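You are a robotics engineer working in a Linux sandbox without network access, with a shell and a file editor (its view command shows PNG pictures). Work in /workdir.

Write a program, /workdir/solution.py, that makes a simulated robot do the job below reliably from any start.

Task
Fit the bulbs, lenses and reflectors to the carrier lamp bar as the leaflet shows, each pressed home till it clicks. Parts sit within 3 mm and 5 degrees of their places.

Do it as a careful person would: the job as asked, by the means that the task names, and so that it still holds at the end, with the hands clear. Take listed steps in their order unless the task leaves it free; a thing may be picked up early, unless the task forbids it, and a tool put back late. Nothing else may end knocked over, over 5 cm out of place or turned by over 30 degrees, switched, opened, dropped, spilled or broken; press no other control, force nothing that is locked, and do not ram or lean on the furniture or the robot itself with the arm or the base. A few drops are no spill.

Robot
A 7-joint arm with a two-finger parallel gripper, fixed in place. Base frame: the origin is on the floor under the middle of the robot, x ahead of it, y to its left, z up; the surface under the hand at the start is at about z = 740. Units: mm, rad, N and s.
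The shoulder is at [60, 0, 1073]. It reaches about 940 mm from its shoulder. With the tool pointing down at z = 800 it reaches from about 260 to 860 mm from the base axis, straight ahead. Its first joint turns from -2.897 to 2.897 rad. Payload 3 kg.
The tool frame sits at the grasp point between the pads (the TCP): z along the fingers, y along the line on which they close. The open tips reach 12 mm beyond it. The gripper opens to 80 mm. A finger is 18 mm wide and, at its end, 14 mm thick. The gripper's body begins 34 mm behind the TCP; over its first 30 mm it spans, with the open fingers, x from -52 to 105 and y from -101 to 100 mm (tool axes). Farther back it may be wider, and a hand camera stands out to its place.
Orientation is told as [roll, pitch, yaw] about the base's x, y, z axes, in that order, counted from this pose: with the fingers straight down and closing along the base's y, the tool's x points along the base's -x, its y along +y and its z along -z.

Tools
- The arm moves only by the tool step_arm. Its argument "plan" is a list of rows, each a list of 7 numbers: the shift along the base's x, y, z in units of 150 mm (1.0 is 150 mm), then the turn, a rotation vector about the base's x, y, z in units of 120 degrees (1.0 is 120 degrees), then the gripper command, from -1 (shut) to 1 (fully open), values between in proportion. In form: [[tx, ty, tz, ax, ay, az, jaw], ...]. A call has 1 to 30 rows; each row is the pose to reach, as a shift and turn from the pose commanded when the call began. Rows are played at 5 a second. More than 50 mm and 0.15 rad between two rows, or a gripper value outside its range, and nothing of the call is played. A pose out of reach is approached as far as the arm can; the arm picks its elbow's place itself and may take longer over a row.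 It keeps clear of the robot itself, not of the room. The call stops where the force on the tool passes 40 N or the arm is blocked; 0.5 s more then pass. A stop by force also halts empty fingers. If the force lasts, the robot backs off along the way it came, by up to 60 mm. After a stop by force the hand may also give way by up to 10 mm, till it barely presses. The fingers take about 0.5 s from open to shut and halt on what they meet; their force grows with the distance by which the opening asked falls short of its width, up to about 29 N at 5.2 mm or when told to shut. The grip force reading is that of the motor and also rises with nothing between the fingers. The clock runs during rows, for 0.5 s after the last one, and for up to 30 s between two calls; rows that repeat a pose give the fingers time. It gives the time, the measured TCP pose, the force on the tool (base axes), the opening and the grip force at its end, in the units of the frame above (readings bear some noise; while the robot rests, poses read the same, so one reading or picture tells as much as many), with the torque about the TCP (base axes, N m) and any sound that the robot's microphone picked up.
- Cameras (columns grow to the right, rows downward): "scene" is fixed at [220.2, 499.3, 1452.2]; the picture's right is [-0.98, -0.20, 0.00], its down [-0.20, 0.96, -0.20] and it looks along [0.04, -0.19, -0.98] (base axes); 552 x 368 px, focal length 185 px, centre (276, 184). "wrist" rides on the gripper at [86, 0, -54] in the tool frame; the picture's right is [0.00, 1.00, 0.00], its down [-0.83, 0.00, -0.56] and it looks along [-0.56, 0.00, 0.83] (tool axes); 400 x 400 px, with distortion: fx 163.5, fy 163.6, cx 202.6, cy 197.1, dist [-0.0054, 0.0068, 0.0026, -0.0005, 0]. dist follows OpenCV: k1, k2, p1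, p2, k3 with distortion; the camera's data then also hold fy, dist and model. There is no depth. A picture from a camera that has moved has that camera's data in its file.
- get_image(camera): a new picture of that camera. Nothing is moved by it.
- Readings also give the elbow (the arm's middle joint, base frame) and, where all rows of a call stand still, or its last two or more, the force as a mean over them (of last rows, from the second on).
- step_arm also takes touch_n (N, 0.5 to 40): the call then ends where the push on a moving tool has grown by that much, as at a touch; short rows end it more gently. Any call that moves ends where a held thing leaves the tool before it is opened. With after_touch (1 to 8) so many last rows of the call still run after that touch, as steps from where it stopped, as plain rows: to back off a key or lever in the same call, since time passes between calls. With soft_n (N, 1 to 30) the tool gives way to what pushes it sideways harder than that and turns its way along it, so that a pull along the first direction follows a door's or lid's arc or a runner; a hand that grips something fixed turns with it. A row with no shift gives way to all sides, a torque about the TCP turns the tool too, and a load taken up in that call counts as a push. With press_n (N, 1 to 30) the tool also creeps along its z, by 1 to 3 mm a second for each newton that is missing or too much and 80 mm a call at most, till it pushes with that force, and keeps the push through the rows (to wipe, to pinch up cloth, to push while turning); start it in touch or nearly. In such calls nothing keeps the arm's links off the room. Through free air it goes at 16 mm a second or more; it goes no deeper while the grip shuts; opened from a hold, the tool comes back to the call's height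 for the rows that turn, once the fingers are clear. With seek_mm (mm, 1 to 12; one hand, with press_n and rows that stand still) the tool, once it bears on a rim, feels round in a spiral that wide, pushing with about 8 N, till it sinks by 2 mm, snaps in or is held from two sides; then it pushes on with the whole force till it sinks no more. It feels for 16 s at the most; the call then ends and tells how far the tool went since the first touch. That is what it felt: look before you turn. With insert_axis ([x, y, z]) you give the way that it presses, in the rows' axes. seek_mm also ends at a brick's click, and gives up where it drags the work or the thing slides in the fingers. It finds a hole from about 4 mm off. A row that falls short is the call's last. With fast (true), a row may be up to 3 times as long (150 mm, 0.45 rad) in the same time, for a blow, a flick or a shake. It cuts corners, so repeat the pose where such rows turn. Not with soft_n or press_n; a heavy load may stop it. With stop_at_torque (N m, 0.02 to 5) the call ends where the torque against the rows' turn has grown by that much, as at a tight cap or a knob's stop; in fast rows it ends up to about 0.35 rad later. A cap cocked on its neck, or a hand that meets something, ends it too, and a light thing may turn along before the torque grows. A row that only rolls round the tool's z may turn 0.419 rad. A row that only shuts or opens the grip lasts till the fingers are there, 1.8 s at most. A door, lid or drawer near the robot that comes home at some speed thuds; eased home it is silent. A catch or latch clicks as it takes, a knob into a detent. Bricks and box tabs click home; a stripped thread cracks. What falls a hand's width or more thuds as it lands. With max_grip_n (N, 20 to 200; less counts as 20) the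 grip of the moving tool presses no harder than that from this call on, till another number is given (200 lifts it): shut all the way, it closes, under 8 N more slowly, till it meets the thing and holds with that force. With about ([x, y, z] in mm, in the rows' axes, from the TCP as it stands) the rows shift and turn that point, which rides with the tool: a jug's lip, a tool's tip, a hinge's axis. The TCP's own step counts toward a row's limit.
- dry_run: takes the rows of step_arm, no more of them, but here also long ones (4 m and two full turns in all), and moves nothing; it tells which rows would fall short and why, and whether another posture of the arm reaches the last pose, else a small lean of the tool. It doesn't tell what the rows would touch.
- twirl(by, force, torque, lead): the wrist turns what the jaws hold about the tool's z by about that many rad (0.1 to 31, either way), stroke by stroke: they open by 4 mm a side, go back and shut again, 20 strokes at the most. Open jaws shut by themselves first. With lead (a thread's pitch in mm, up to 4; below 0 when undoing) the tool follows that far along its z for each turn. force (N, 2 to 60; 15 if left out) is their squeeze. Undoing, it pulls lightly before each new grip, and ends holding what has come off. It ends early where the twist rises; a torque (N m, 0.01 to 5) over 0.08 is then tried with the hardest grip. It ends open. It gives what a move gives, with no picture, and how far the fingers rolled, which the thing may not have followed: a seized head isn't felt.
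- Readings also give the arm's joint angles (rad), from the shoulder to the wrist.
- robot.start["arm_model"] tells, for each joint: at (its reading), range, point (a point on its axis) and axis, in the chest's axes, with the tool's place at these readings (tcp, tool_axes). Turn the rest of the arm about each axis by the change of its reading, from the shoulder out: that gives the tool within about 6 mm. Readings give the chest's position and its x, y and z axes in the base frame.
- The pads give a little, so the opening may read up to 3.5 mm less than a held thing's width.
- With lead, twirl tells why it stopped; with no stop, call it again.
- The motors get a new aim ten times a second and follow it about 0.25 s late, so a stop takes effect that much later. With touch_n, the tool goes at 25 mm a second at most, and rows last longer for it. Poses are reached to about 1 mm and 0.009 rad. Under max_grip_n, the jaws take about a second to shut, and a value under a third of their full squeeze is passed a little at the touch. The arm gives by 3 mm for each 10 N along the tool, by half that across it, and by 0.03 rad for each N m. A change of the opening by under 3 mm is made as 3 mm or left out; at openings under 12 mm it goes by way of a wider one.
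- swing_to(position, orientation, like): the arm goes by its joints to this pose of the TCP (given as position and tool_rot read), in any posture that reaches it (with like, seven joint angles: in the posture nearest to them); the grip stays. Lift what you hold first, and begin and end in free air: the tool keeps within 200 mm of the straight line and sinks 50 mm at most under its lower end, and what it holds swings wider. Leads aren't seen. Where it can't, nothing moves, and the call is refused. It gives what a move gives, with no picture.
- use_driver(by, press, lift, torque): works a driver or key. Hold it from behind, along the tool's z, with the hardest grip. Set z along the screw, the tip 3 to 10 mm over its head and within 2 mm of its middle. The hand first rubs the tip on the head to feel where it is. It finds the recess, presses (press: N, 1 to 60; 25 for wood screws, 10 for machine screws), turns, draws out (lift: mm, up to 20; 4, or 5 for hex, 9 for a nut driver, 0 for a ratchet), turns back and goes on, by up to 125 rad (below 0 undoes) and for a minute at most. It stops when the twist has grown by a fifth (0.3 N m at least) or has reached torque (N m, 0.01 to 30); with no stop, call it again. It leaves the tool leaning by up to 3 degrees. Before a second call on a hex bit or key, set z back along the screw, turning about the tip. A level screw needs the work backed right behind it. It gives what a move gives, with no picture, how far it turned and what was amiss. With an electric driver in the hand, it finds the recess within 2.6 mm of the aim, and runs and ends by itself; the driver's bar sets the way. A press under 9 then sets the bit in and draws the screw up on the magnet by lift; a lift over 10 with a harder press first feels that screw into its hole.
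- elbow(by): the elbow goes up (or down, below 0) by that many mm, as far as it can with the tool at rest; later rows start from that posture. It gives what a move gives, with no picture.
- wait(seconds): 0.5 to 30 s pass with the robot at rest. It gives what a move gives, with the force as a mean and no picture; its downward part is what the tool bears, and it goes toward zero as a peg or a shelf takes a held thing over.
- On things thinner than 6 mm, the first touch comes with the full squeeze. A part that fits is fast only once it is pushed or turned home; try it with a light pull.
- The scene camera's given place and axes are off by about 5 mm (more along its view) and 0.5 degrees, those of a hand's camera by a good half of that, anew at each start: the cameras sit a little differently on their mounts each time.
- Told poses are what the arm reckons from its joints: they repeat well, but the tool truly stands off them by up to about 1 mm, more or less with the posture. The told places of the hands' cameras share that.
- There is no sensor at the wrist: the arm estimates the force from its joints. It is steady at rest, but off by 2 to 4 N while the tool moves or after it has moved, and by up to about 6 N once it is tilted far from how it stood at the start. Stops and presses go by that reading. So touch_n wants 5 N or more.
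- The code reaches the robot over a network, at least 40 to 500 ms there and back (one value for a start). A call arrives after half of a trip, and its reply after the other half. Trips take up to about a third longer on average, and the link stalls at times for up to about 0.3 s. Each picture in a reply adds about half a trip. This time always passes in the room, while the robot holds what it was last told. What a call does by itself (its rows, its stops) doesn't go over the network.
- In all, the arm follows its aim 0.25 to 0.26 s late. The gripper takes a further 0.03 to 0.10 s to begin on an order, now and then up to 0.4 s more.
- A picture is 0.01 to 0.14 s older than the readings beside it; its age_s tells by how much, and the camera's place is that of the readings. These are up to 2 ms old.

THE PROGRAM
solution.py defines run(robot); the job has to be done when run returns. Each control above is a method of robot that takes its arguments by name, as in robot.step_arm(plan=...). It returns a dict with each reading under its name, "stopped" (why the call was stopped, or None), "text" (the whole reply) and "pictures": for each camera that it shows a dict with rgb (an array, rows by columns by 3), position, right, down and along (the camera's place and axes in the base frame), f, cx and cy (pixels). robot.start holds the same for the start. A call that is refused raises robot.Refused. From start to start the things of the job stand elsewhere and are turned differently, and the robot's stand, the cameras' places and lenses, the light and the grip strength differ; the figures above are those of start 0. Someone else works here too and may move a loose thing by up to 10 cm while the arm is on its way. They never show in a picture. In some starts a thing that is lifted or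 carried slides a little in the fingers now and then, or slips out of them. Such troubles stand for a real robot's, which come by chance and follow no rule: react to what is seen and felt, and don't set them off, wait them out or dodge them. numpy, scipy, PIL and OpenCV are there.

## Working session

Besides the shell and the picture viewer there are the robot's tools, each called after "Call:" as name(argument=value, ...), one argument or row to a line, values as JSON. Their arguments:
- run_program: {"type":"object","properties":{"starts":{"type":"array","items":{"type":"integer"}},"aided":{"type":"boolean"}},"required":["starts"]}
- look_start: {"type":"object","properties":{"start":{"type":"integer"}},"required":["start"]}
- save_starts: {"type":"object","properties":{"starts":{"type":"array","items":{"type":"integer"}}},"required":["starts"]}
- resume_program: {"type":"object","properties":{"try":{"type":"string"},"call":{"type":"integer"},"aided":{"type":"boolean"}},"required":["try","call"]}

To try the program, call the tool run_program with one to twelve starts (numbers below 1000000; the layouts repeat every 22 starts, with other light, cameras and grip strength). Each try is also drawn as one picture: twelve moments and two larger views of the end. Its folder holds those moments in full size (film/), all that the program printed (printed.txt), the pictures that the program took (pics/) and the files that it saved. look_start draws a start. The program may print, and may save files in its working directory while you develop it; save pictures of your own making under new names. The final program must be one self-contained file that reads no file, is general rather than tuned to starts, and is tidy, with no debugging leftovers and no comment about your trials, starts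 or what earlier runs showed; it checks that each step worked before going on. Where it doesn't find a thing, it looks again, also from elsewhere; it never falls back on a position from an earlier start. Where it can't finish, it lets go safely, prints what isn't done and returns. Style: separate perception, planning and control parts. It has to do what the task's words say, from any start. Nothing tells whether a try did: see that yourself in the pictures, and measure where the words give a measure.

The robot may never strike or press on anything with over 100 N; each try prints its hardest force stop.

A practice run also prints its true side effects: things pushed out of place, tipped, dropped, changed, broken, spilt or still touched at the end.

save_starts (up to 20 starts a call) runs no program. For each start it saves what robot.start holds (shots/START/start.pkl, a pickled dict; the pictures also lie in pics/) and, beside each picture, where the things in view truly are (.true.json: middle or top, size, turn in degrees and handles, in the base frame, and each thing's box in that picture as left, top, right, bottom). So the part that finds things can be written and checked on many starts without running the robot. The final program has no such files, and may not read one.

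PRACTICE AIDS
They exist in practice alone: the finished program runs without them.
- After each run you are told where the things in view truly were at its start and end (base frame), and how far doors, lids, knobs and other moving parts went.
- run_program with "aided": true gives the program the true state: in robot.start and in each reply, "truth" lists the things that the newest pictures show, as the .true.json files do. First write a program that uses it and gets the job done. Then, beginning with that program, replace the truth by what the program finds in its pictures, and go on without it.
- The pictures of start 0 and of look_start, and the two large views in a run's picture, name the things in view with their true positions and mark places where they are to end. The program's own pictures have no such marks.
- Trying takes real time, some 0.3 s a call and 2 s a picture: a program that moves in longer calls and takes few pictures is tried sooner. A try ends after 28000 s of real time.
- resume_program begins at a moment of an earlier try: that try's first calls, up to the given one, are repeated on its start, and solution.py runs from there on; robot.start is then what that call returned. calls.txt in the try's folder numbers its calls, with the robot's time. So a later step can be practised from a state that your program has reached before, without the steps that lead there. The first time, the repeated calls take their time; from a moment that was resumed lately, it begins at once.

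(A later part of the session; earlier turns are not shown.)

```bash
cd /workdir && sed -n 1,420p src/b_perception.py
```

```text
# ======================================================================================
# Perception
# ======================================================================================

class View:
    """A picture with its camera's model and its colours as seen against the table's wood."""

    WOOD = np.array([0.2, 0.33, 4.75])

    def __init__(self, picture, hand=None, opening=80.0):
        self.rgb = np.asarray(picture["rgb"], np.float32)
        self.told = Pose(np.array(picture["position"], float),
                         np.array([picture["right"], picture["down"], picture["along"]], float).T)
        self.camera, self.hand, self.opening = self.told, hand, opening
        self.focal = np.array([picture["f"], picture.get("fy", picture["f"])], float)
        self.centre = np.array([picture["cx"], picture["cy"]], float)
        self.distortion = np.array(picture.get("dist", np.zeros(5)), float)
        self.free = np.ones(self.rgb.shape[:2], bool)
        self._sort_colours()
        self.mount(np.zeros(6))

    def mounted(self, error):
        """The camera's pose, given its mounting error: a shift and a turn in its own axes."""
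        return self.told @ Pose(error[:3], turn(error[3:]))

    def mount(self, error):
        """Take up the mounting error, and mark the pixels that the hand itself hides."""
        self.camera = self.mounted(error)
        if self.hand is None:
            return self
        hidden = np.zeros(self.free.shape, np.uint8)
        for box in finger_boxes(self.opening):
            outline = cv2.convexHull(self.project(self.hand(box_corners(*box))).astype(np.float32))
            cv2.fillConvexPoly(hidden, np.round(outline).astype(np.int32), 1)
        hidden[int(self.project(self.hand([26.0, 0.0, -34.0]))[1]) - 6:] = 1
        self.free = cv2.dilate(hidden, np.ones((7, 7), np.uint8)) == 0
        return self

    def _sort_colours(self):
        red, green, blue = np.log(cv2.GaussianBlur(self.rgb, (0, 0), 0.6) + 4).transpose(2, 0, 1)
        self.grey = cv2.GaussianBlur(self.rgb.mean(2), (0, 0), 0.6)
        tones = np.dstack([red - green, green - blue, np.log(self.grey + 4)])
        woody = np.all(abs(tones - self.WOOD) < [0.17, 0.15, 0.9], axis=2)
        wood = np.median(tones[woody], axis=0) if woody.mean() > 0.1 else self.WOOD
        self.redness, self.yellowness, self.lightness = (tones - wood).astype(np.float32).transpose(2, 0, 1)
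        warmth = self.redness + self.yellowness
        shade = np.clip(-self.lightness, 0.0, 1.9)
        vivid = ramp(warmth - shade * (0.2 + 0.17 * shade), 0.4, 0.85)     # wood looks warmer in the shade
        ambery = ramp(self.yellowness / np.maximum(warmth, 0.1), 0.15, 0.4)
        neutral = ramp(-warmth, 0.12, 0.32)
        dark = ramp(-self.lightness, 0.7, 1.3)
        white = neutral * ramp(self.lightness, -0.35, 0.05)
        narrow_dark = ramp(cv2.morphologyEx(self.lightness, cv2.MORPH_BLACKHAT, np.ones((11, 11), np.uint8)), 0.2, 0.7)
        glare = np.maximum(ramp(-self.yellowness, 0.1, 0.2) * ramp(self.lightness, -0.5, -0.1),
                           ramp(self.lightness, 0.25, 0.4))
        self.share = {"red": vivid * (1 - ambery), "amber": vivid * ambery, "white": white, "dark": dark * (1 - vivid),
                      "cap": np.maximum(narrow_dark, neutral - white), "glare": glare * (1 - vivid),
                      "black": ramp(shade * (0.2 + 0.17 * shade) - warmth, 0.2, 0.5) * ramp(shade, 0.2, 0.5),
                      "wood": (1 - vivid) * (1 - neutral) * (1 - dark) * ramp(self.yellowness, -0.17, -0.09)}

    def project(self, points, camera=None):
        local = (camera or self.camera).local(points)
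        depth = np.maximum(local[..., 2], 1.0)
        x, y = np.clip(local[..., 0] / depth, -2.5, 2.5), np.clip(local[..., 1] / depth, -2.5, 2.5)
        k1, k2, p1, p2, k3 = self.distortion
        r2 = x * x + y * y
        radial = 1 + r2 * (k1 + r2 * (k2 + r2 * k3))
        bent = np.stack([x * radial + 2 * p1 * x * y + p2 * (r2 + 2 * x * x),
                         y * radial + p1 * (r2 + 2 * y * y) + 2 * p2 * x * y], axis=-1)
        return bent * self.focal + self.centre

    def rays(self, pixels):
        matrix = np.array([[self.focal[0], 0, self.centre[0]], [0, self.focal[1], self.centre[1]], [0, 0, 1]])
        ideal = cv2.undistortPoints(np.asarray(pixels, float).reshape(-1, 1, 2), matrix, self.distortion)[:, 0]
        return np.c_[ideal, np.ones(len(ideal))] @ self.camera.R.T

    def on_plane(self, pixels, height):
        """Where the rays of these pixels meet the level plane at this height."""
        rays = self.rays(pixels)
        return self.camera.p + rays * ((height - self.camera.p[2]) / np.minimum(rays[:, 2], -1e-3))[:, None]

    def showing(self, solids, margin=2.0):
        """The pixels whose rays meet one of these solids, each grown by the margin."""
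        rows, columns = np.mgrid[0.5:self.free.shape[0]:2, 0.5:self.free.shape[1]:2]
        rays = self.rays(np.c_[columns.ravel(), rows.ravel()])
        met = np.zeros(len(rays), bool)
        for solid in solids:
            rate = solid.normals @ rays.T + 1e-12
            length = (solid.offsets + margin - solid.normals @ self.camera.p)[:, None] / rate
            met |= np.where(rate < 0, length, 0).max(0) < np.where(rate > 0, length, np.inf).min(0)
        return np.kron(met.reshape(rows.shape), np.ones((2, 2), bool))

    def sample(self, image, points):
        """The image's values at these places, and whether each place is in sight."""
        pixels = self.project(points).astype(np.float32)
        grid = pixels.reshape(-1, pixels.shape[-2], 2)
        values, free = (cv2.remap(np.asarray(layer, np.float32), grid, None, cv2.INTER_LINEAR).reshape(pixels.shape[:-1])
                        for layer in (image, self.free))
        return values, (free > 0.99) & (self.camera.local(points)[..., 2] > 20)

    def detail(self, point):
        """Pixels per mm at this place."""
        return float(self.focal[0] / np.linalg.norm(point - self.camera.p))


class PlanView:
    """A level square grid, onto which the pictures of several views are laid."""

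    def __init__(self, frame, half, cell):
        self.frame, self.cell = frame, cell
        self.x, self.y = (np.arange(-h, h + 0.01, cell) for h in half)
        self.points = frame(np.dstack([*np.meshgrid(self.x, self.y), np.zeros((len(self.y), len(self.x)))]))

    def blend(self, views, layer, sharpness=0.0):
        """The mean of the views' layers, the nearer views weighing more; 0 where none sees."""
        total, weights = 0.0, 1e-12
        for view in views:
            values, seen = view.sample(layer(view), self.points)
            weight = seen * (400 / np.linalg.norm(self.points - view.camera.p, axis=2)) ** sharpness
            total, weights = total + weight * values, weights + weight
        return (total / weights).astype(np.float32)

    def match(self, layers, pattern, radius, step):
        """Per cell, the best score and yaw of a pattern; pattern(x, y) gives a weight for each layer."""
        span = np.arange(-int(radius / self.cell), int(radius / self.cell) + 1) * self.cell
        x, y = np.meshgrid(span, span)
        angles = np.arange(0, np.pi, step)
        best, best_yaw = np.full(layers[0].shape, -np.inf), np.zeros(layers[0].shape)
        for angle in angles:
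            c, s = np.cos(angle), np.sin(angle)
            score = sum(cv2.filter2D(layer, -1, weights.astype(np.float32), borderType=cv2.BORDER_CONSTANT)
                        for layer, weights in zip(layers, pattern(c * x + s * y, c * y - s * x)))
            best_yaw[score > best] = angle + self.frame.yaw
            best = np.maximum(best, score)
        return best, best_yaw


def evenly(region):
    return region / max(region.sum(), 1)


# ---- The bar --------------------------------------------------------------------------

def spot_bar(views, table, least, near=None):
    """The bar's rough pose, as a dark strip with a white label on wood; None if it isn't seen."""
    def pattern(x, y):
        def within(half_x, half_y):
            return (abs(x) < half_x) & (abs(y) < half_y)
        label, body = within(*LABEL_HALF), within(*BAR_HALF)
        border = within(BAR_HALF[0] + 35, BAR_HALF[1] + 35) & ~within(BAR_HALF[0] + 5, BAR_HALF[1] + 10)
        return 0.4 * evenly(body & ~label), 0.3 * evenly(label), 0.3 * evenly(border)

    middle, half, cell = ((0.0, 0.0), (1100, 1100), 7.0) if near is None else (near.p[:2], (480, 480), 4.0)
    plan = PlanView(flat_pose(*middle, table + BAR_TOP, 0.0), half, cell)
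    layers = [plan.blend(views, lambda view: 2 * view.share[name] - 1, 3) for name in ("dark", "white", "wood")]
    score, yaw = plan.match(layers, pattern, 335, deg(2))
    at = np.unravel_index(score.argmax(), score.shape)
    return flat_pose(*plan.points[at][:2], table, yaw[at]) if score[at] > least else None


def right_way_round(views, bar):
    """The bar's pose with x running from left to right: the label's red line is its lower one."""
    x, y = np.meshgrid(np.linspace(-45, 45, 46), np.linspace(3, 17, 8))
    redness = []
    for side in (-1, 1):
        samples = [view.sample(view.redness, bar(np.dstack([x, side * y, 0 * x + BAR_TOP]))) for view in views]
        redness.append(np.concatenate([values[seen] for values, seen in samples]).mean())
    return bar if redness[0] > redness[1] else Pose(bar.p, bar.R @ about_z(np.pi))


def bar_edges(eye):
    """Points on the bar's edges as seen from eye, in the bar's frame.

    Gives the points, their outward normals and 1 or -1 for a lighter or darker inside.
    """
    edges = []

    def rectangle(x0, x1, half_y, z, contrast, count, all_round=False):
        corners = np.array([[x0, -half_y, z], [x1, -half_y, z], [x1, half_y, z], [x0, half_y, z]])
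        for a, b in zip(corners, np.roll(corners, -1, axis=0)):
            normal = np.cross(b - a, UP) / np.linalg.norm(b - a)
            if all_round or (eye - a) @ normal < 0:
                edges.extend((a + t * (b - a), normal, contrast) for t in np.linspace(0.08, 0.92, count))

    rectangle(-LABEL_HALF[0], LABEL_HALF[0], LABEL_HALF[1], BAR_TOP, 1, 20, all_round=True)
    rectangle(1 - BAR_HALF[0], BAR_HALF[0] - 1, BAR_HALF[1] - 0.4, BAR_TOP - 1.7, -1, 30)
    for side in (-1, 1):
        for plate in PLATES:
            rectangle(*sorted(side * x for x in plate), PLATE_HALF_WIDTH, PLATE_TOP, 1, 10)
        for kind, (nx, ny) in itertools.product(BULBS, ring(1.0)):
            normal, middle = np.array([nx, ny, 0.0]), np.array([side * kind.station, 0.0, 0.0])
            height = PLATE_TOP if (eye - middle) @ normal > SOCKET_RADIUS else SOCKET_TOP
            edges.append((middle + SOCKET_RADIUS * normal + height * UP, normal, -1))
    points, normals, contrast = (np.array(column) for column in zip(*edges))
    return points + PRINT_RISE * UP, normals, contrast


def find_edges(view, camera, points, normals, contrast, reach):
    """Look up to reach pixels across each model edge for the step in brightness."""
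    pixels = view.project(points, camera)
    along = view.project(points + 0.1 * np.cross(normals, UP), camera) - pixels
    along /= np.linalg.norm(along, axis=1)[:, None] + 1e-9
    across = along[:, ::-1] * [1, -1]
    across *= np.sign(((view.project(points + 0.1 * normals, camera) - pixels) * across).sum(1))[:, None]
    offsets = np.arange(-reach - 1, reach + 1.01, 0.25)
    lines = pixels[:, None] + offsets[None, :, None] * across[:, None]
    profile = sum(map_coordinates(view.grey, (lines + k * along[:, None]).T[::-1], order=1).T for k in (-1, 0, 1)) / 3
    step, offsets = (profile[:, :-8] - profile[:, 8:]) * contrast[:, None], offsets[4:-4]
    peak, height = step.argmax(1), step.max(1)
    weight = np.maximum(step - 0.6 * height[:, None], 0) * (abs(offsets - offsets[peak][:, None]) < 2)
    found = pixels + ((weight * offsets).sum(1) / (weight.sum(1) + 1e-9))[:, None] * across
    clear = map_coordinates(view.free.astype(np.float32), lines.T[::-1], order=0).min(0) > 0
    return found, across, clear & (height > 10) & (peak > 0) & (peak < len(offsets) - 1)


def fit_bar(views, bar, mount, height_slack=10.0):
    """Fit the bar's pose, the table's height and the camera's mount to the bar's edges.

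    Gives the pose, the mounting error and the number of edge points that agree with them.
    """
    lever = np.array([1, 1, 1, 200, 200, 200])
    slack = np.r_[30, 30, height_slack, 30, np.full(6, 8), 0.5, np.ones(3 * len(views))]

    def unpack(x):
        error = mount + x[4:10] / lever
        cameras = [view.mounted(error).shifted(shift) for view, shift in zip(views, x[11:].reshape(-1, 3))]
        return flat_pose(*(bar.p + x[:3]), bar.yaw + x[3] / 200), error, cameras

    def misses(x):
        pose, _, cameras = unpack(x)
        return np.concatenate([((view.project(pose(points), camera) - found) * across).sum(1) + contrast * x[10]
                               for view, camera, (points, contrast, found, across) in zip(views, cameras, matches)])

    x = np.zeros(len(slack))
    for reach in (8, 5, 3, 2):
        pose, _, cameras = unpack(x)
        matches = []
        for view, camera in zip(views, cameras):
            points, normals, contrast = bar_edges(pose.local(camera.p))
            found, across, good = find_edges(view, camera, pose(points), normals @ pose.R.T, contrast, reach)
            matches.append((points[good], contrast[good], found[good], across[good]))
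        x = solve(misses, x, slack, scale=max(0.3, reach / 6))
    return *unpack(x)[:2], int((abs(misses(x)) < 0.7).sum())


class BarTracker:
    """Follows the bar by comparing what shows of its top with a first picture from the same pose."""

    def __init__(self, view, bar):
        self.points = PlanView(flat_pose(0, 0, BAR_TOP, 0), np.add(BAR_HALF, 3), 1.5).points
        self.first, self.seen = view.sample(view.grey, bar(self.points))

    def align(self, view, scene, bar):
        """The pose near this one in which both pictures agree best, and their correlation."""
        def pattern(image):
            fine, coarse = (cv2.GaussianBlur(image * shown, (0, 0), width) / (cv2.GaussianBlur(shown, (0, 0), width) + 1e-6)
                            for width in (blur, 4 * blur))
            return (fine - coarse)[shown > 0] / 20

        def moved(x):
            return bar @ flat_pose(x[0], x[1], 0, x[2] / 200)

        def look(pose):
            return view.sample(view.grey, pose(self.points))[0]

        for blur in (5.0, 2.5, 0.7):
            covered, seen = view.sample(view.showing(scene.fitted_solids(bar), 3.0), bar(self.points))
            shown = (self.seen & seen & (covered == 0)).astype(np.float32)
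            if shown.mean() < 0.1:
                return bar, 0.0
            bar = moved(solve(lambda x: pattern(look(moved(x)) - self.first), np.zeros(3), np.full(3, 30.0),
                              scale=1.0, rounds=8, probe=0.4))
        return bar, float(np.corrcoef(pattern(look(bar)), pattern(self.first))[0, 1])

    def follow(self, view, scene):
        """The bar's pose now, or None if it isn't seen well."""
        bar, match = self.align(view, scene, scene.bar)
        if match < 0.75 and (rough := spot_bar([view], scene.table, 0.1, scene.bar)):
            yaw = scene.bar.yaw + wrap(rough.yaw - scene.bar.yaw, np.pi)
            bar, match = self.align(view, scene, flat_pose(*rough.p, yaw))
        return bar if match >= 0.75 else None


def solve(misses, x, slack, scale, rounds=4, probe=0.05):
    """Robust Gauss-Newton steps; slack tells how far each unknown may plausibly lie from 0."""
    for _ in range(rounds):
        miss = misses(x)
        slopes = np.array([misses(x + probe * unit) - miss for unit in np.eye(len(x))]).T / probe
        weighted = slopes.T / (1 + (miss / scale) ** 2)
        step = np.linalg.solve(weighted @ slopes + np.diag(slack ** -2.0), -weighted @ miss - x / slack ** 2)
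        x = x + step
        if abs(step).max() < 0.02:
            break
    return x


# ---- The parts ------------------------------------------------------------------------

SURE = 0.68     # a find of this quality is taken for a part


def outside(corners, pixels):
    """How many pixels each pixel lies outside the hull of these corners; below 0 inside."""
    hull = corners[cv2.convexHull(corners.astype(np.float32), returnPoints=False)[:, 0]]
    normals = (np.roll(hull, -1, axis=0) - hull)[:, ::-1] * [1, -1]
    normals /= np.linalg.norm(normals, axis=1)[:, None] + 1e-9
    return (pixels @ normals.T - (hull * normals).sum(1)).max(1)


class Outline:
    """Compares a part's model with the patch of a picture round it."""

    def __init__(self, view, kind, pose, hidden, margin):
        self.view, self.kind = view, kind
        corners = view.project(pose(np.vstack([kind.shell, *kind.cap])))
        low, high = corners.min(0) - margin, corners.max(0) + margin
        stride = max(1, int((high - low).max() / 70))
        columns, rows = np.mgrid[int(low[0]):int(high[0]) + 1:stride, int(low[1]):int(high[1]) + 1:stride].reshape(2, -1)
        self.pixels = np.c_[columns, rows].astype(float)
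        at = np.clip(rows, 0, view.free.shape[0] - 1), np.clip(columns, 0, view.free.shape[1] - 1)
        self.seen = view.free[at] & ~hidden[at] & (at[0] == rows) & (at[1] == columns)
        self.colour, self.cap, self.wood = (view.share[name][at] for name in (kind.colour, "cap", "wood"))
        glare = view.share["glare"][at] if kind.colour != "white" else 0.0
        self.weight = self.seen * (1 - glare)

    def draw(self, pose, bleed, soft):
        def covered(corners, grown):
            return 0.5 - 0.5 * np.tanh((outside(self.view.project(pose(corners)), self.pixels) - grown) / (2 * soft))
        shell = covered(self.kind.shell, bleed)
        if self.kind.family == "lens":
            # Its flanks mirror the table when seen at a slant; only the upper end surely shows its colour.
            corners = pose(self.kind.shell)
            corners[:, 2] = np.maximum(corners[:, 2], corners[:, 2].max() - 12)
            shell = np.clip(self.colour, covered(pose.local(corners), bleed), shell)
        return shell, np.max([0 * shell] + [covered(piece, 0.0) for piece in self.kind.cap], axis=0) * (1 - shell)

    def misses(self, pose, bleed=0.0, soft=0.5):
        shell, cap = self.draw(pose, bleed, soft)
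        miss = (shell - self.colour) * self.weight
        if not self.kind.cap:
            return miss
        # A stem is dark or gleams white, as the light falls.
        stem = np.maximum(self.cap, self.colour if self.kind.colour == "white" else 1 - self.weight)
        return np.r_[miss * (1 - cap), 0.7 * (shell + cap - np.maximum(stem, self.colour)) * self.seen,
                     0.7 * shell * self.cap * self.seen]

    def quality(self, pose):
        """The overlap of model and picture, lowered where the part is partly out of sight."""
        shell, cap = self.draw(pose, 0.0, 0.4)
        distance = outside(self.view.project(pose(self.kind.shell)), self.pixels)
        near = (distance < 5) * self.weight * (1 - cap)
        overlap = (np.minimum(shell, self.colour) * near).sum() / ((np.maximum(shell, self.colour) * near).sum() + 1e-9)
        return float(overlap * min(1.0, 1.15 * (shell * self.seen).sum() / (shell.sum() + 1e-9)))

    def wood_around(self, pose):
        distance = outside(self.view.project(pose(self.kind.shell)), self.pixels)
        around = (distance > 2) & self.seen
        return float(self.wood[around].mean()) if around.any() else 0.0


def fit_pose(view, kind, pose, hidden, moved, slack, stages=((10, 1.5), (5, 0.6))):
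    """Fit the pose moved(pose, x) to the picture; gives a Part."""
    for margin, soft in stages:
        outline = Outline(view, kind, pose, hidden, margin)
        x = solve(lambda x: outline.misses(moved(pose, x[1:]), x[0], soft), np.zeros(1 + len(slack)),
                  np.r_[0.5, slack], scale=0.7, rounds=6)
        pose = moved(pose, x[1:])
    return Part(kind, pose, outline.quality(pose), view.detail(pose.p))


def fit_part(view, kind, pose, hidden):
    """Fit a part that lies on a level surface."""
    def moved(pose, x):
        return Pose(pose.p + [x[0], x[1], 0.0], about_z(x[2] / 20) @ pose.R)
    return fit_pose(view, kind, pose, hidden, moved, [20, 20, 0.01 if kind.family == "reflector" else 20])


def guess_pose(view, kind, pixel, level, hidden):
    """A first pose for a part whose coloured piece shows round this pixel."""
    height = level + kind.size[2] / 2
    middle = (kind.shell.min(0) + kind.shell.max(0)) / 2
    spot = view.on_plane(pixel, height + middle[2])[0] - middle[2] * UP
    period = 2 * np.pi if kind.family == "bulb" else np.pi
    yaws = [0.0] if kind.family == "reflector" else np.arange(0, period, deg(15))
    poses = [Pose(spot - middle[0] * heading(yaw), about_z(yaw)) for yaw in yaws]
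    outline = Outline(view, kind, poses[0], hidden, 6 + 0.6 * kind.size[0] * view.detail(spot))
    return min(poses, key=lambda pose: np.square(outline.misses(pose, soft=0.8)).sum()), outline


def blobs(view, colour, hidden):
    """The patches of a colour, largest first: (area, middle pixel, whether an edge of the view cuts it)."""
    mask = ((view.share[colour] > 0.5) & view.free & ~hidden).astype(np.uint8)
    mask = cv2.morphologyEx(mask, cv2.MORPH_CLOSE, np.ones((3, 3), np.uint8))
    count, labels, stats, middles = cv2.connectedComponentsWithStats(mask)
    fringe = cv2.erode(view.free.astype(np.uint8), np.ones((5, 5), np.uint8), borderValue=0) == 0
    cut = np.bincount(labels[fringe], minlength=count) > 0.5 * np.sqrt(stats[:, cv2.CC_STAT_AREA])
    return sorted(zip(stats[1:, cv2.CC_STAT_AREA], middles[1:], cut[1:]), key=lambda blob: -blob[0])


def spot_parts(view, scene):
    """The loose parts that a view shows on the table."""
    on_bar, on_leaflet = view.showing(scene.bar_solids()), view.showing(scene.leaflet_solids(), 4.0)
    taken = view.showing(scene.fitted_solids(), 3.0)
    gleaming = view.showing([part.solid() for part in scene.loose if part.kind in COVERS and part.quality > SURE], 0.0)
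    found = []
    for colour in ("red", "amber", "white"):
        hidden = taken | (on_bar | on_leaflet | gleaming if colour == "white" else False)
        for area, pixel, cut in blobs(view, colour, hidden):
            spot = view.on_plane(pixel, scene.table + 15)[0]
            steep = view.camera.p[2] - spot[2] > 0.5 * flat_distance(view.camera.p, spot)
            if area < 8 or not steep or taken[int(pixel[1]), int(pixel[0])] or flat_distance(spot, scene.bar.p) > 750:
                continue
            fits = []
            for kind in (kind for kind in KINDS if kind.colour == colour and not (cut and kind.family == "bulb")):
                expected = cv2.contourArea(cv2.convexHull(view.project(kind.shell + spot).astype(np.float32)))
                if 0.25 * expected < area < 2.5 * expected:
                    guess, outline = guess_pose(view, kind, pixel, scene.table, hidden)
                    if outline.wood_around(guess) > 0.2:
```

```bash
cd /workdir && sed -n 420,711p src/b_perception.py
```

```text
                    if outline.wood_around(guess) > 0.2:
                        fits.append(fit_part(view, kind, guess, hidden))
            best = max(fits, key=lambda part: part.quality, default=None)
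            if best is not None and best.quality > 0.45 and stands_free(view, scene, best, on_leaflet):
                found.append(replace(best, quality=min(best.quality, 0.55), detail=0.0) if cut else best)
                taken = taken | view.showing([best.solid()], 1.0)
    return found


def stands_free(view, scene, part, on_leaflet):
    """Whether a find stands on the table, and is no print or reflection on the bar or the leaflet."""
    foot = np.array([*part.pose.p[:2], scene.table])
    column, row = np.clip(view.project(foot), 0, np.array(on_leaflet.shape[::-1]) - 1).astype(int)
    return not on_leaflet[row, column] and not np.all(np.abs(scene.bar.local(foot)[:2]) < BAR_HALF)


def merge_parts(finds):
    """One part for each spot: the find that was seen best."""
    parts = []
    for find in sorted(finds, key=lambda part: -part.merit):
        if all(flat_distance(find.pose.p, part.pose.p) > (find.kind.size[1] + part.kind.size[1]) / 2 for part in parts):
            parts.append(find)
    return parts


def update_parts(view, scene):
    """Bring the list of loose parts up to date with a view."""
    shown = []
    for find in spot_parts(view, scene):
        same = [part for part in scene.loose if part.kind.colour == find.kind.colour and part not in shown
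                and flat_distance(part.pose.p, find.pose.p) < 0.8 * max(part.kind.size[1], find.kind.size[1])]
        if same:
            part = min(same, key=lambda part: flat_distance(part.pose.p, find.pose.p))
            moved = find.quality > 0.85 and flat_distance(part.pose.p, find.pose.p) > 4 + 4 / find.detail
            if find.quality > SURE and (moved or find.merit > part.merit):
                part.kind, part.pose, part.quality, part.detail = find.kind, find.pose, find.quality, find.detail
            shown.append(part)
        elif find.quality > SURE:
            scene.loose.append(find)
            shown.append(find)
    scene.loose = [part for part in scene.loose if part in shown or not is_gone(view, scene, part)]


def colour_share(view, part, hidden):
    """How much of a part's outline shows its colour, and how much of it is in sight."""
    outline = Outline(view, part.kind, part.pose, hidden, 3)
    shell = outside(view.project(part.pose(part.kind.shell)), outline.pixels) < 0
    return (float((shell * outline.weight * outline.colour).sum() / ((shell * outline.weight).sum() + 1e-9)),
            float((shell * outline.seen).sum() / (shell.sum() + 1e-9)))


def is_gone(view, scene, part):
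    """Whether a view shows clearly that the part is no longer where it was."""
    if view.detail(part.pose.p) < 0.4 or not view.sample(view.grey, part.pose.p[None])[1][0]:
        return False
    sight = np.linspace(part.pose.p, view.camera.p, 60)
    if any(solid.distance(sight).min() < 4 for solid in scene.solids(without=(part,))):
        return False
    share, seen = colour_share(view, part, ~view.free)
    return seen > 0.9 and share < 0.25


def has_moved(view, part):
    """Whether a near view shows the part off its known pose; the more often that was wrong, the more it takes."""
    share, seen = colour_share(view, part, ~view.free)
    fit = fit_part(view, part.kind, part.pose, ~view.free)
    lever = 10 if part.kind.family == "bulb" else 0.4 * part.kind.size[0]
    off = max(flat_distance(fit.pose.p, part.pose.p), lever * abs(wrap(fit.pose.yaw - part.pose.yaw)))
    return seen > 0.3 and share < 0.45 - 0.15 * part.failures or fit.quality > 0.8 and off > 5.5 + 4 * part.failures


def face_grid(kind, x, y, face):
    """Points on the top of a lens (face 1) or across its open side (face -1), in its own frame."""
    x, y = np.meshgrid(x, y)
    return np.dstack([x, y, np.full(x.shape, face * kind.size[2] / 2)])


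def ribbing(view, kind, pose):
    """How strongly the top of a lens shows ribs that run across it."""
    x = np.arange(7 - kind.size[0] / 2, kind.size[0] / 2 - 6.9, 0.5)
    grid = face_grid(kind, x, np.arange(-20, 20.1, 1.0), 1)
    top, seen = view.sample(np.log(view.rgb[..., :2].sum(2) + 8), pose(grid))
    waves = np.exp(2j * np.pi * x[:, None] / np.arange(4.5, 8.5, 0.05)) * np.hanning(len(x))[:, None]
    return float(abs(np.gradient(np.median(top, axis=0)) @ waves).max() / len(x)) if seen.all() else 0.0


def ribs_across(view, part):
    """The pose of a square lens, turned so that its ribs run across it as they do on the bar."""
    return max(part.pose, part.pose @ flat_pose(0, 0, 0, np.pi / 2), key=lambda pose: ribbing(view, part.kind, pose))


# ---- Covers that have been upset ------------------------------------------------------

COMPASS = ring(1.0, 24)


@dataclass(frozen=True, eq=False)
class Silhouette:
    """A patch of a picture that no known thing accounts for, told by how far it extends in each direction."""
    view: View
    colour: str
    middle: np.ndarray
    area: float             # as if it lay across the view at the height of the bar, mm^2
    extent: np.ndarray
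    whole: np.ndarray       # for each direction, whether nothing hides its edge

    def misses(self, kind, pose):
        corners = REFLECTOR_BODY if self.colour == "dark" else kind.shell
        miss = (self.view.project(pose(corners)) @ COMPASS.T).max(0) - self.extent
        return np.where(self.whole, miss, np.minimum(miss, 0))


def silhouettes(view, scene, colour, without=()):
    """The patches of a colour that are large enough for a cover and belong to no known thing."""
    known = [part for part in scene.loose if part not in without and not part.doubtful]
    known += [Part(kind, scene.place(kind, side)) for kind, side in scene.fitted]
    alike = [part.solid() for part in known if colour in (part.kind.colour, "dark")] + scene.leaflet_solids()
    share = view.share[colour]
    if colour == "dark":
        alike, share = alike + scene.bar_solids(), view.share["black"]
    mask = (share > 0.5) & view.free & ~view.showing(alike, 3.0)
    mask = cv2.morphologyEx(mask.astype(np.uint8), cv2.MORPH_CLOSE, np.ones((3, 3), np.uint8))
    mask = cv2.morphologyEx(mask, cv2.MORPH_OPEN, np.ones((7, 7) if colour == "dark" else (2, 2), np.uint8))
    clear = view.free & ~(view.showing(alike + [part.solid() for part in known], 3.0) & (mask == 0))
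    clear = cv2.erode(clear.astype(np.uint8), np.ones((5, 5), np.uint8), borderValue=0) > 0
    found = []
    for contour in cv2.findContours(mask, cv2.RETR_EXTERNAL, cv2.CHAIN_APPROX_SIMPLE)[0]:
        hull = cv2.convexHull(contour)[:, 0]
        middle, reach = (hull.min(0) + hull.max(0)) / 2, hull @ COMPASS.T
        area = cv2.contourArea(hull) / view.detail(view.on_plane(middle, scene.table + BAR_TOP)[0]) ** 2
        if 300 < area < (4500 if colour == "dark" else 25000) and cv2.contourArea(contour) > 60:
            columns, rows = hull[reach.argmax(0)].T
            found.append(Silhouette(view, colour, middle, area, reach.max(0) + 0.3, clear[rows, columns]))
    return found


def spot_strays(view, scene, kind):
    """Places on the table or the bar where an upset cover of this kind may lie."""
    colours = (kind.colour, "dark") if kind is REFLECTOR else (kind.colour,)
    spots = [view.on_plane(patch.middle, scene.table + kind.size[2] / 2)[0] for colour in colours
             for patch in silhouettes(view, scene, colour) if patch.area > 900 and patch.whole.mean() > 0.4]
    return [spot for spot in spots if flat_distance(spot, view.camera.p) < view.camera.p[2] - spot[2]
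            and np.all(abs(scene.bar.local(spot)[:2]) < (560, 280))]


def hollowness(view, kind, pose):
    """How much darker the open side of a lens is than its rim; None if that side isn't in view."""
    half_x, half_y = np.array(kind.size[:2]) / 2

    def brightness(x, y):
        return view.sample(np.log(view.rgb[..., 0] + 8), pose(face_grid(kind, x, y, -1)))

    sight = pose.local(view.camera.p) + kind.size[2] / 2 * UP
    x, y, band = np.linspace(8 - half_x, half_x - 8, 14), np.linspace(8 - half_y, half_y - 8, 14), np.arange(0.5, 5)
    inside, seen = brightness(x, y)
    if sight[2] > -0.3 * np.linalg.norm(sight) or not seen.all():
        return None
    rims = [np.median(brightness(x, side * (half_y - band))[0].max(0)) for side in (-1, 1)]
    rims += [np.median(brightness(side * (half_x - band), y)[0].max(1)) for side in (-1, 1)]
    return float(sorted(rims)[1] - np.percentile(inside, 25))


def measure_cover(views, scene, part):
    """The pose of a cover that may lie in any way, from views of several sides; None if it isn't there."""
    kind, patches = part.kind, []
    for view in views:
        aim, reach = view.project(part.pose.p), 60 * view.detail(part.pose.p)
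        for colour in (kind.colour, "dark") if kind is REFLECTOR else (kind.colour,):
            near = [patch for patch in silhouettes(view, scene, colour, (part,))
                    if np.linalg.norm(patch.middle - aim) < reach]
            if near:
                patches.append(max(near, key=lambda patch: patch.area / (reach + 3 * np.linalg.norm(patch.middle - aim))))
                break
    if len(patches) < 2:
        return None

    def misses(pose):
        return np.concatenate([patch.misses(kind, pose) for patch in patches])

    def misfit(pose):
        cost = np.log1p(np.square(misses(pose) / 1.5)).mean()
        if kind is REFLECTOR:   # it is red from the front and dark from behind
            fronts = [pose.local(patch.view.camera.p)[2] * (-1 if patch.colour == "dark" else 1) for patch in patches]
            cost += np.mean(np.array(fronts) < -40)
        return cost

    def refined(pose):
        def moved(x):
            return Pose(pose.p + x[:3], turn(x[3:] / 30) @ pose.R)
        for scale in (5.0, 1.5):
            pose = moved(solve(lambda x: misses(moved(x)), np.zeros(6), np.full(6, 10.0), scale, rounds=6, probe=0.3))
        return pose

    def look_of(pose):
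        """How well a lens in this pose has its ribs and its hollow where the pictures show them."""
        hollow = [value for view in views if (value := hollowness(view, kind, pose)) is not None]
        ribs = [ribbing(view, kind, pose) for view in views if pose.local(view.camera.p)[2] > 80]
        return (2 * min(max(hollow) - 0.4, 0.6) if hollow else 0.0) + (ramp(max(ribs), 0.001, 0.003) - 0.3 if ribs else 0.0)

    rays = np.array([patch.view.rays(patch.middle)[0] for patch in patches])
    across = np.eye(3) - rays[:, :, None] * rays[:, None] / np.square(rays).sum(1)[:, None, None]
    middle = np.linalg.solve(across.sum(0) + 0.01 * np.eye(3), 0.01 * part.pose.p + sum(
        flatten @ patch.view.camera.p for flatten, patch in zip(across, patches)))
    seeds = [Pose(middle, about_z(deg(yaw)) @ about_y(deg(tip)) @ about_z(deg(spin))) for yaw in range(0, 360, 30)
             for tip in range(0, 181, 30) for spin in ((0,) if kind is REFLECTOR else (0, 45, 90))]
    pose = min(map(refined, sorted(seeds, key=misfit)[:16]), key=misfit)
    if kind.family == "lens":
        # Its outline says little about which side is open.
        turns = Rotation.create_group("O").as_matrix()
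        poses = [refined(Pose(pose.p, pose.R @ R)) for R in turns
                 if (abs(R) @ kind.size)[0] > kind.size[0] - 10 and R[:, 0].sum() > 0]
        pose = max(poses, key=lambda pose: look_of(pose) - misfit(pose))
    whole = np.concatenate([patch.whole for patch in patches])
    DBG.update(locals())
    return pose if (abs(misses(pose))[whole] < 2.5).sum() > max(24, 0.6 * whole.sum()) else None


DBG = {}


# ---- The other things on the table ----------------------------------------------------

def spot_leaflet(views, scene):
    """The leaflet's front edge, where a wide white sheet meets the wood: (pose, half width) or None."""
    border = []
    for view in views:
        white = (view.share["white"] > 0.5) & view.free & ~view.showing(scene.bar_solids(), 6.0)
        sheet = cv2.morphologyEx(white.astype(np.uint8), cv2.MORPH_CLOSE, np.ones((5, 5), np.uint8))
        sheet = cv2.morphologyEx(sheet, cv2.MORPH_OPEN, np.ones((7, 7), np.uint8))
        _, labels, stats, _ = cv2.connectedComponentsWithStats(sheet)
        sheet *= stats[labels, cv2.CC_STAT_AREA] > 1200     # a bulb is smaller
        wood = cv2.dilate(((view.share["wood"] > 0.5) & view.free).astype(np.uint8), np.ones((7, 7), np.uint8))
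        rows, columns = np.nonzero((sheet > cv2.erode(sheet, np.ones((3, 3), np.uint8))) & (wood > 0))
        if len(rows):
            border.append(view.on_plane(np.c_[columns, rows], scene.table))
    if not border:
        return None
    away = bearing(scene.bar.R[:, 1] * np.sign(scene.bar.R[:, 1] @ scene.bar.p)) - np.pi / 2
    frame = flat_pose(*scene.bar.p, away)
    points = np.vstack(border)
    x, y, _ = frame.local(points).T
    points = points[(abs(x) < 520) & (y > BAR_HALF[1]) & (y < 480)]
    best = np.zeros(0, bool), None
    for yaw in away + deg(np.arange(-40, 40.1, 1.0)):
        depth = flat_pose(*frame.p, yaw).local(points)[:, 1]
        for level in np.arange(0, 500, 4.0):
            on_line = abs(depth - level) < 4
            if on_line.sum() > best[0].sum():
                best = on_line, yaw
    if best[0].sum() < 60:
        return None
    x, y, _ = flat_pose(*frame.p, best[1]).local(points[best[0]]).T
    slope, level = np.polyfit(x, y, 1)
    edge = flat_pose(*frame.p, best[1]) @ flat_pose(0, level, 0, np.arctan(slope))
    # Along that line, the sheet is where its lower margin shows.
    margin = PlanView(edge @ flat_pose(0, 3, 6, 0), (700, 0), 2.0)
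    paper = margin.blend(views, lambda view: view.share["white"] - view.share["wood"], 2)[0]
    middle = margin.x[np.convolve(paper, np.ones(int(LEAFLET_HALF_WIDTH) + 1), "same").argmax()]
    return edge @ flat_pose(middle, 0, 0, 0), LEAFLET_HALF_WIDTH + 3


def spot_blocks(views, scene):
    """The poses of the wooden blocks: tinted bars with a row of three dark holes."""
    def pattern(x, y):
        def within(grown):
            return (abs(x) < BLOCK_SIZE[0] / 2 + grown) & (abs(y) < BLOCK_SIZE[1] / 2 + grown)
        from_hole = np.min([np.hypot(x - at, y) for at in (-BLOCK_PITCH, 0, BLOCK_PITCH)], axis=0)
        return (evenly(from_hole < 4.5) - evenly(within(-4) & (from_hole > 8)),
                evenly(within(-3) & (from_hole > 8)) - evenly(within(14) & ~within(5)))

    def on_table(view):
        return ~view.showing(scene.leaflet_solids() + scene.bar_solids()[:1], 1.0)

    plan = PlanView(scene.bar.shifted(BLOCK_SIZE[2] * UP), (560, 330), 2.5)
    dark = plan.blend(views, lambda view: ramp(-view.lightness, -0.3, 1.5) * on_table(view), 6)
    tint = plan.blend(views, lambda view: ramp(view.yellowness + 0.5 * view.redness, 0, 0.25) * view.share["wood"], 6)
    score, yaw = plan.match([dark, 0.5 * tint], pattern, 90, deg(4))
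    blocks = []
    while score.max() > 0.6 and len(blocks) < 4:
        at = np.unravel_index(score.argmax(), score.shape)
        blocks.append(flat_pose(*plan.points[at][:2], scene.table + BLOCK_SIZE[2] / 2, yaw[at]))
        score[Solid.box(blocks[-1], (BLOCK_SIZE[0] - 10, BLOCK_SIZE[1] - 2, 50)).distance(plan.points) < 0] = 0
    return blocks


def table_spots(scene):
    """A grid of places that surely lie on the table, because they lie among the things that stand on it."""
    marks = [part.pose.p for part in scene.loose if part.quality > 0.84]
    marks += list(scene.bar(box_corners((-BAR_HALF[0], -90, 0), (BAR_HALF[0], 90, 0))))
    x, y = np.meshgrid(np.arange(-600, 601, 18.0), np.arange(-400, 401, 18.0))
    spots = scene.bar(np.c_[x.ravel(), y.ravel(), np.zeros(x.size)])
    return spots[outside(np.array(marks)[:, :2], spots[:, :2]) < 0]
```

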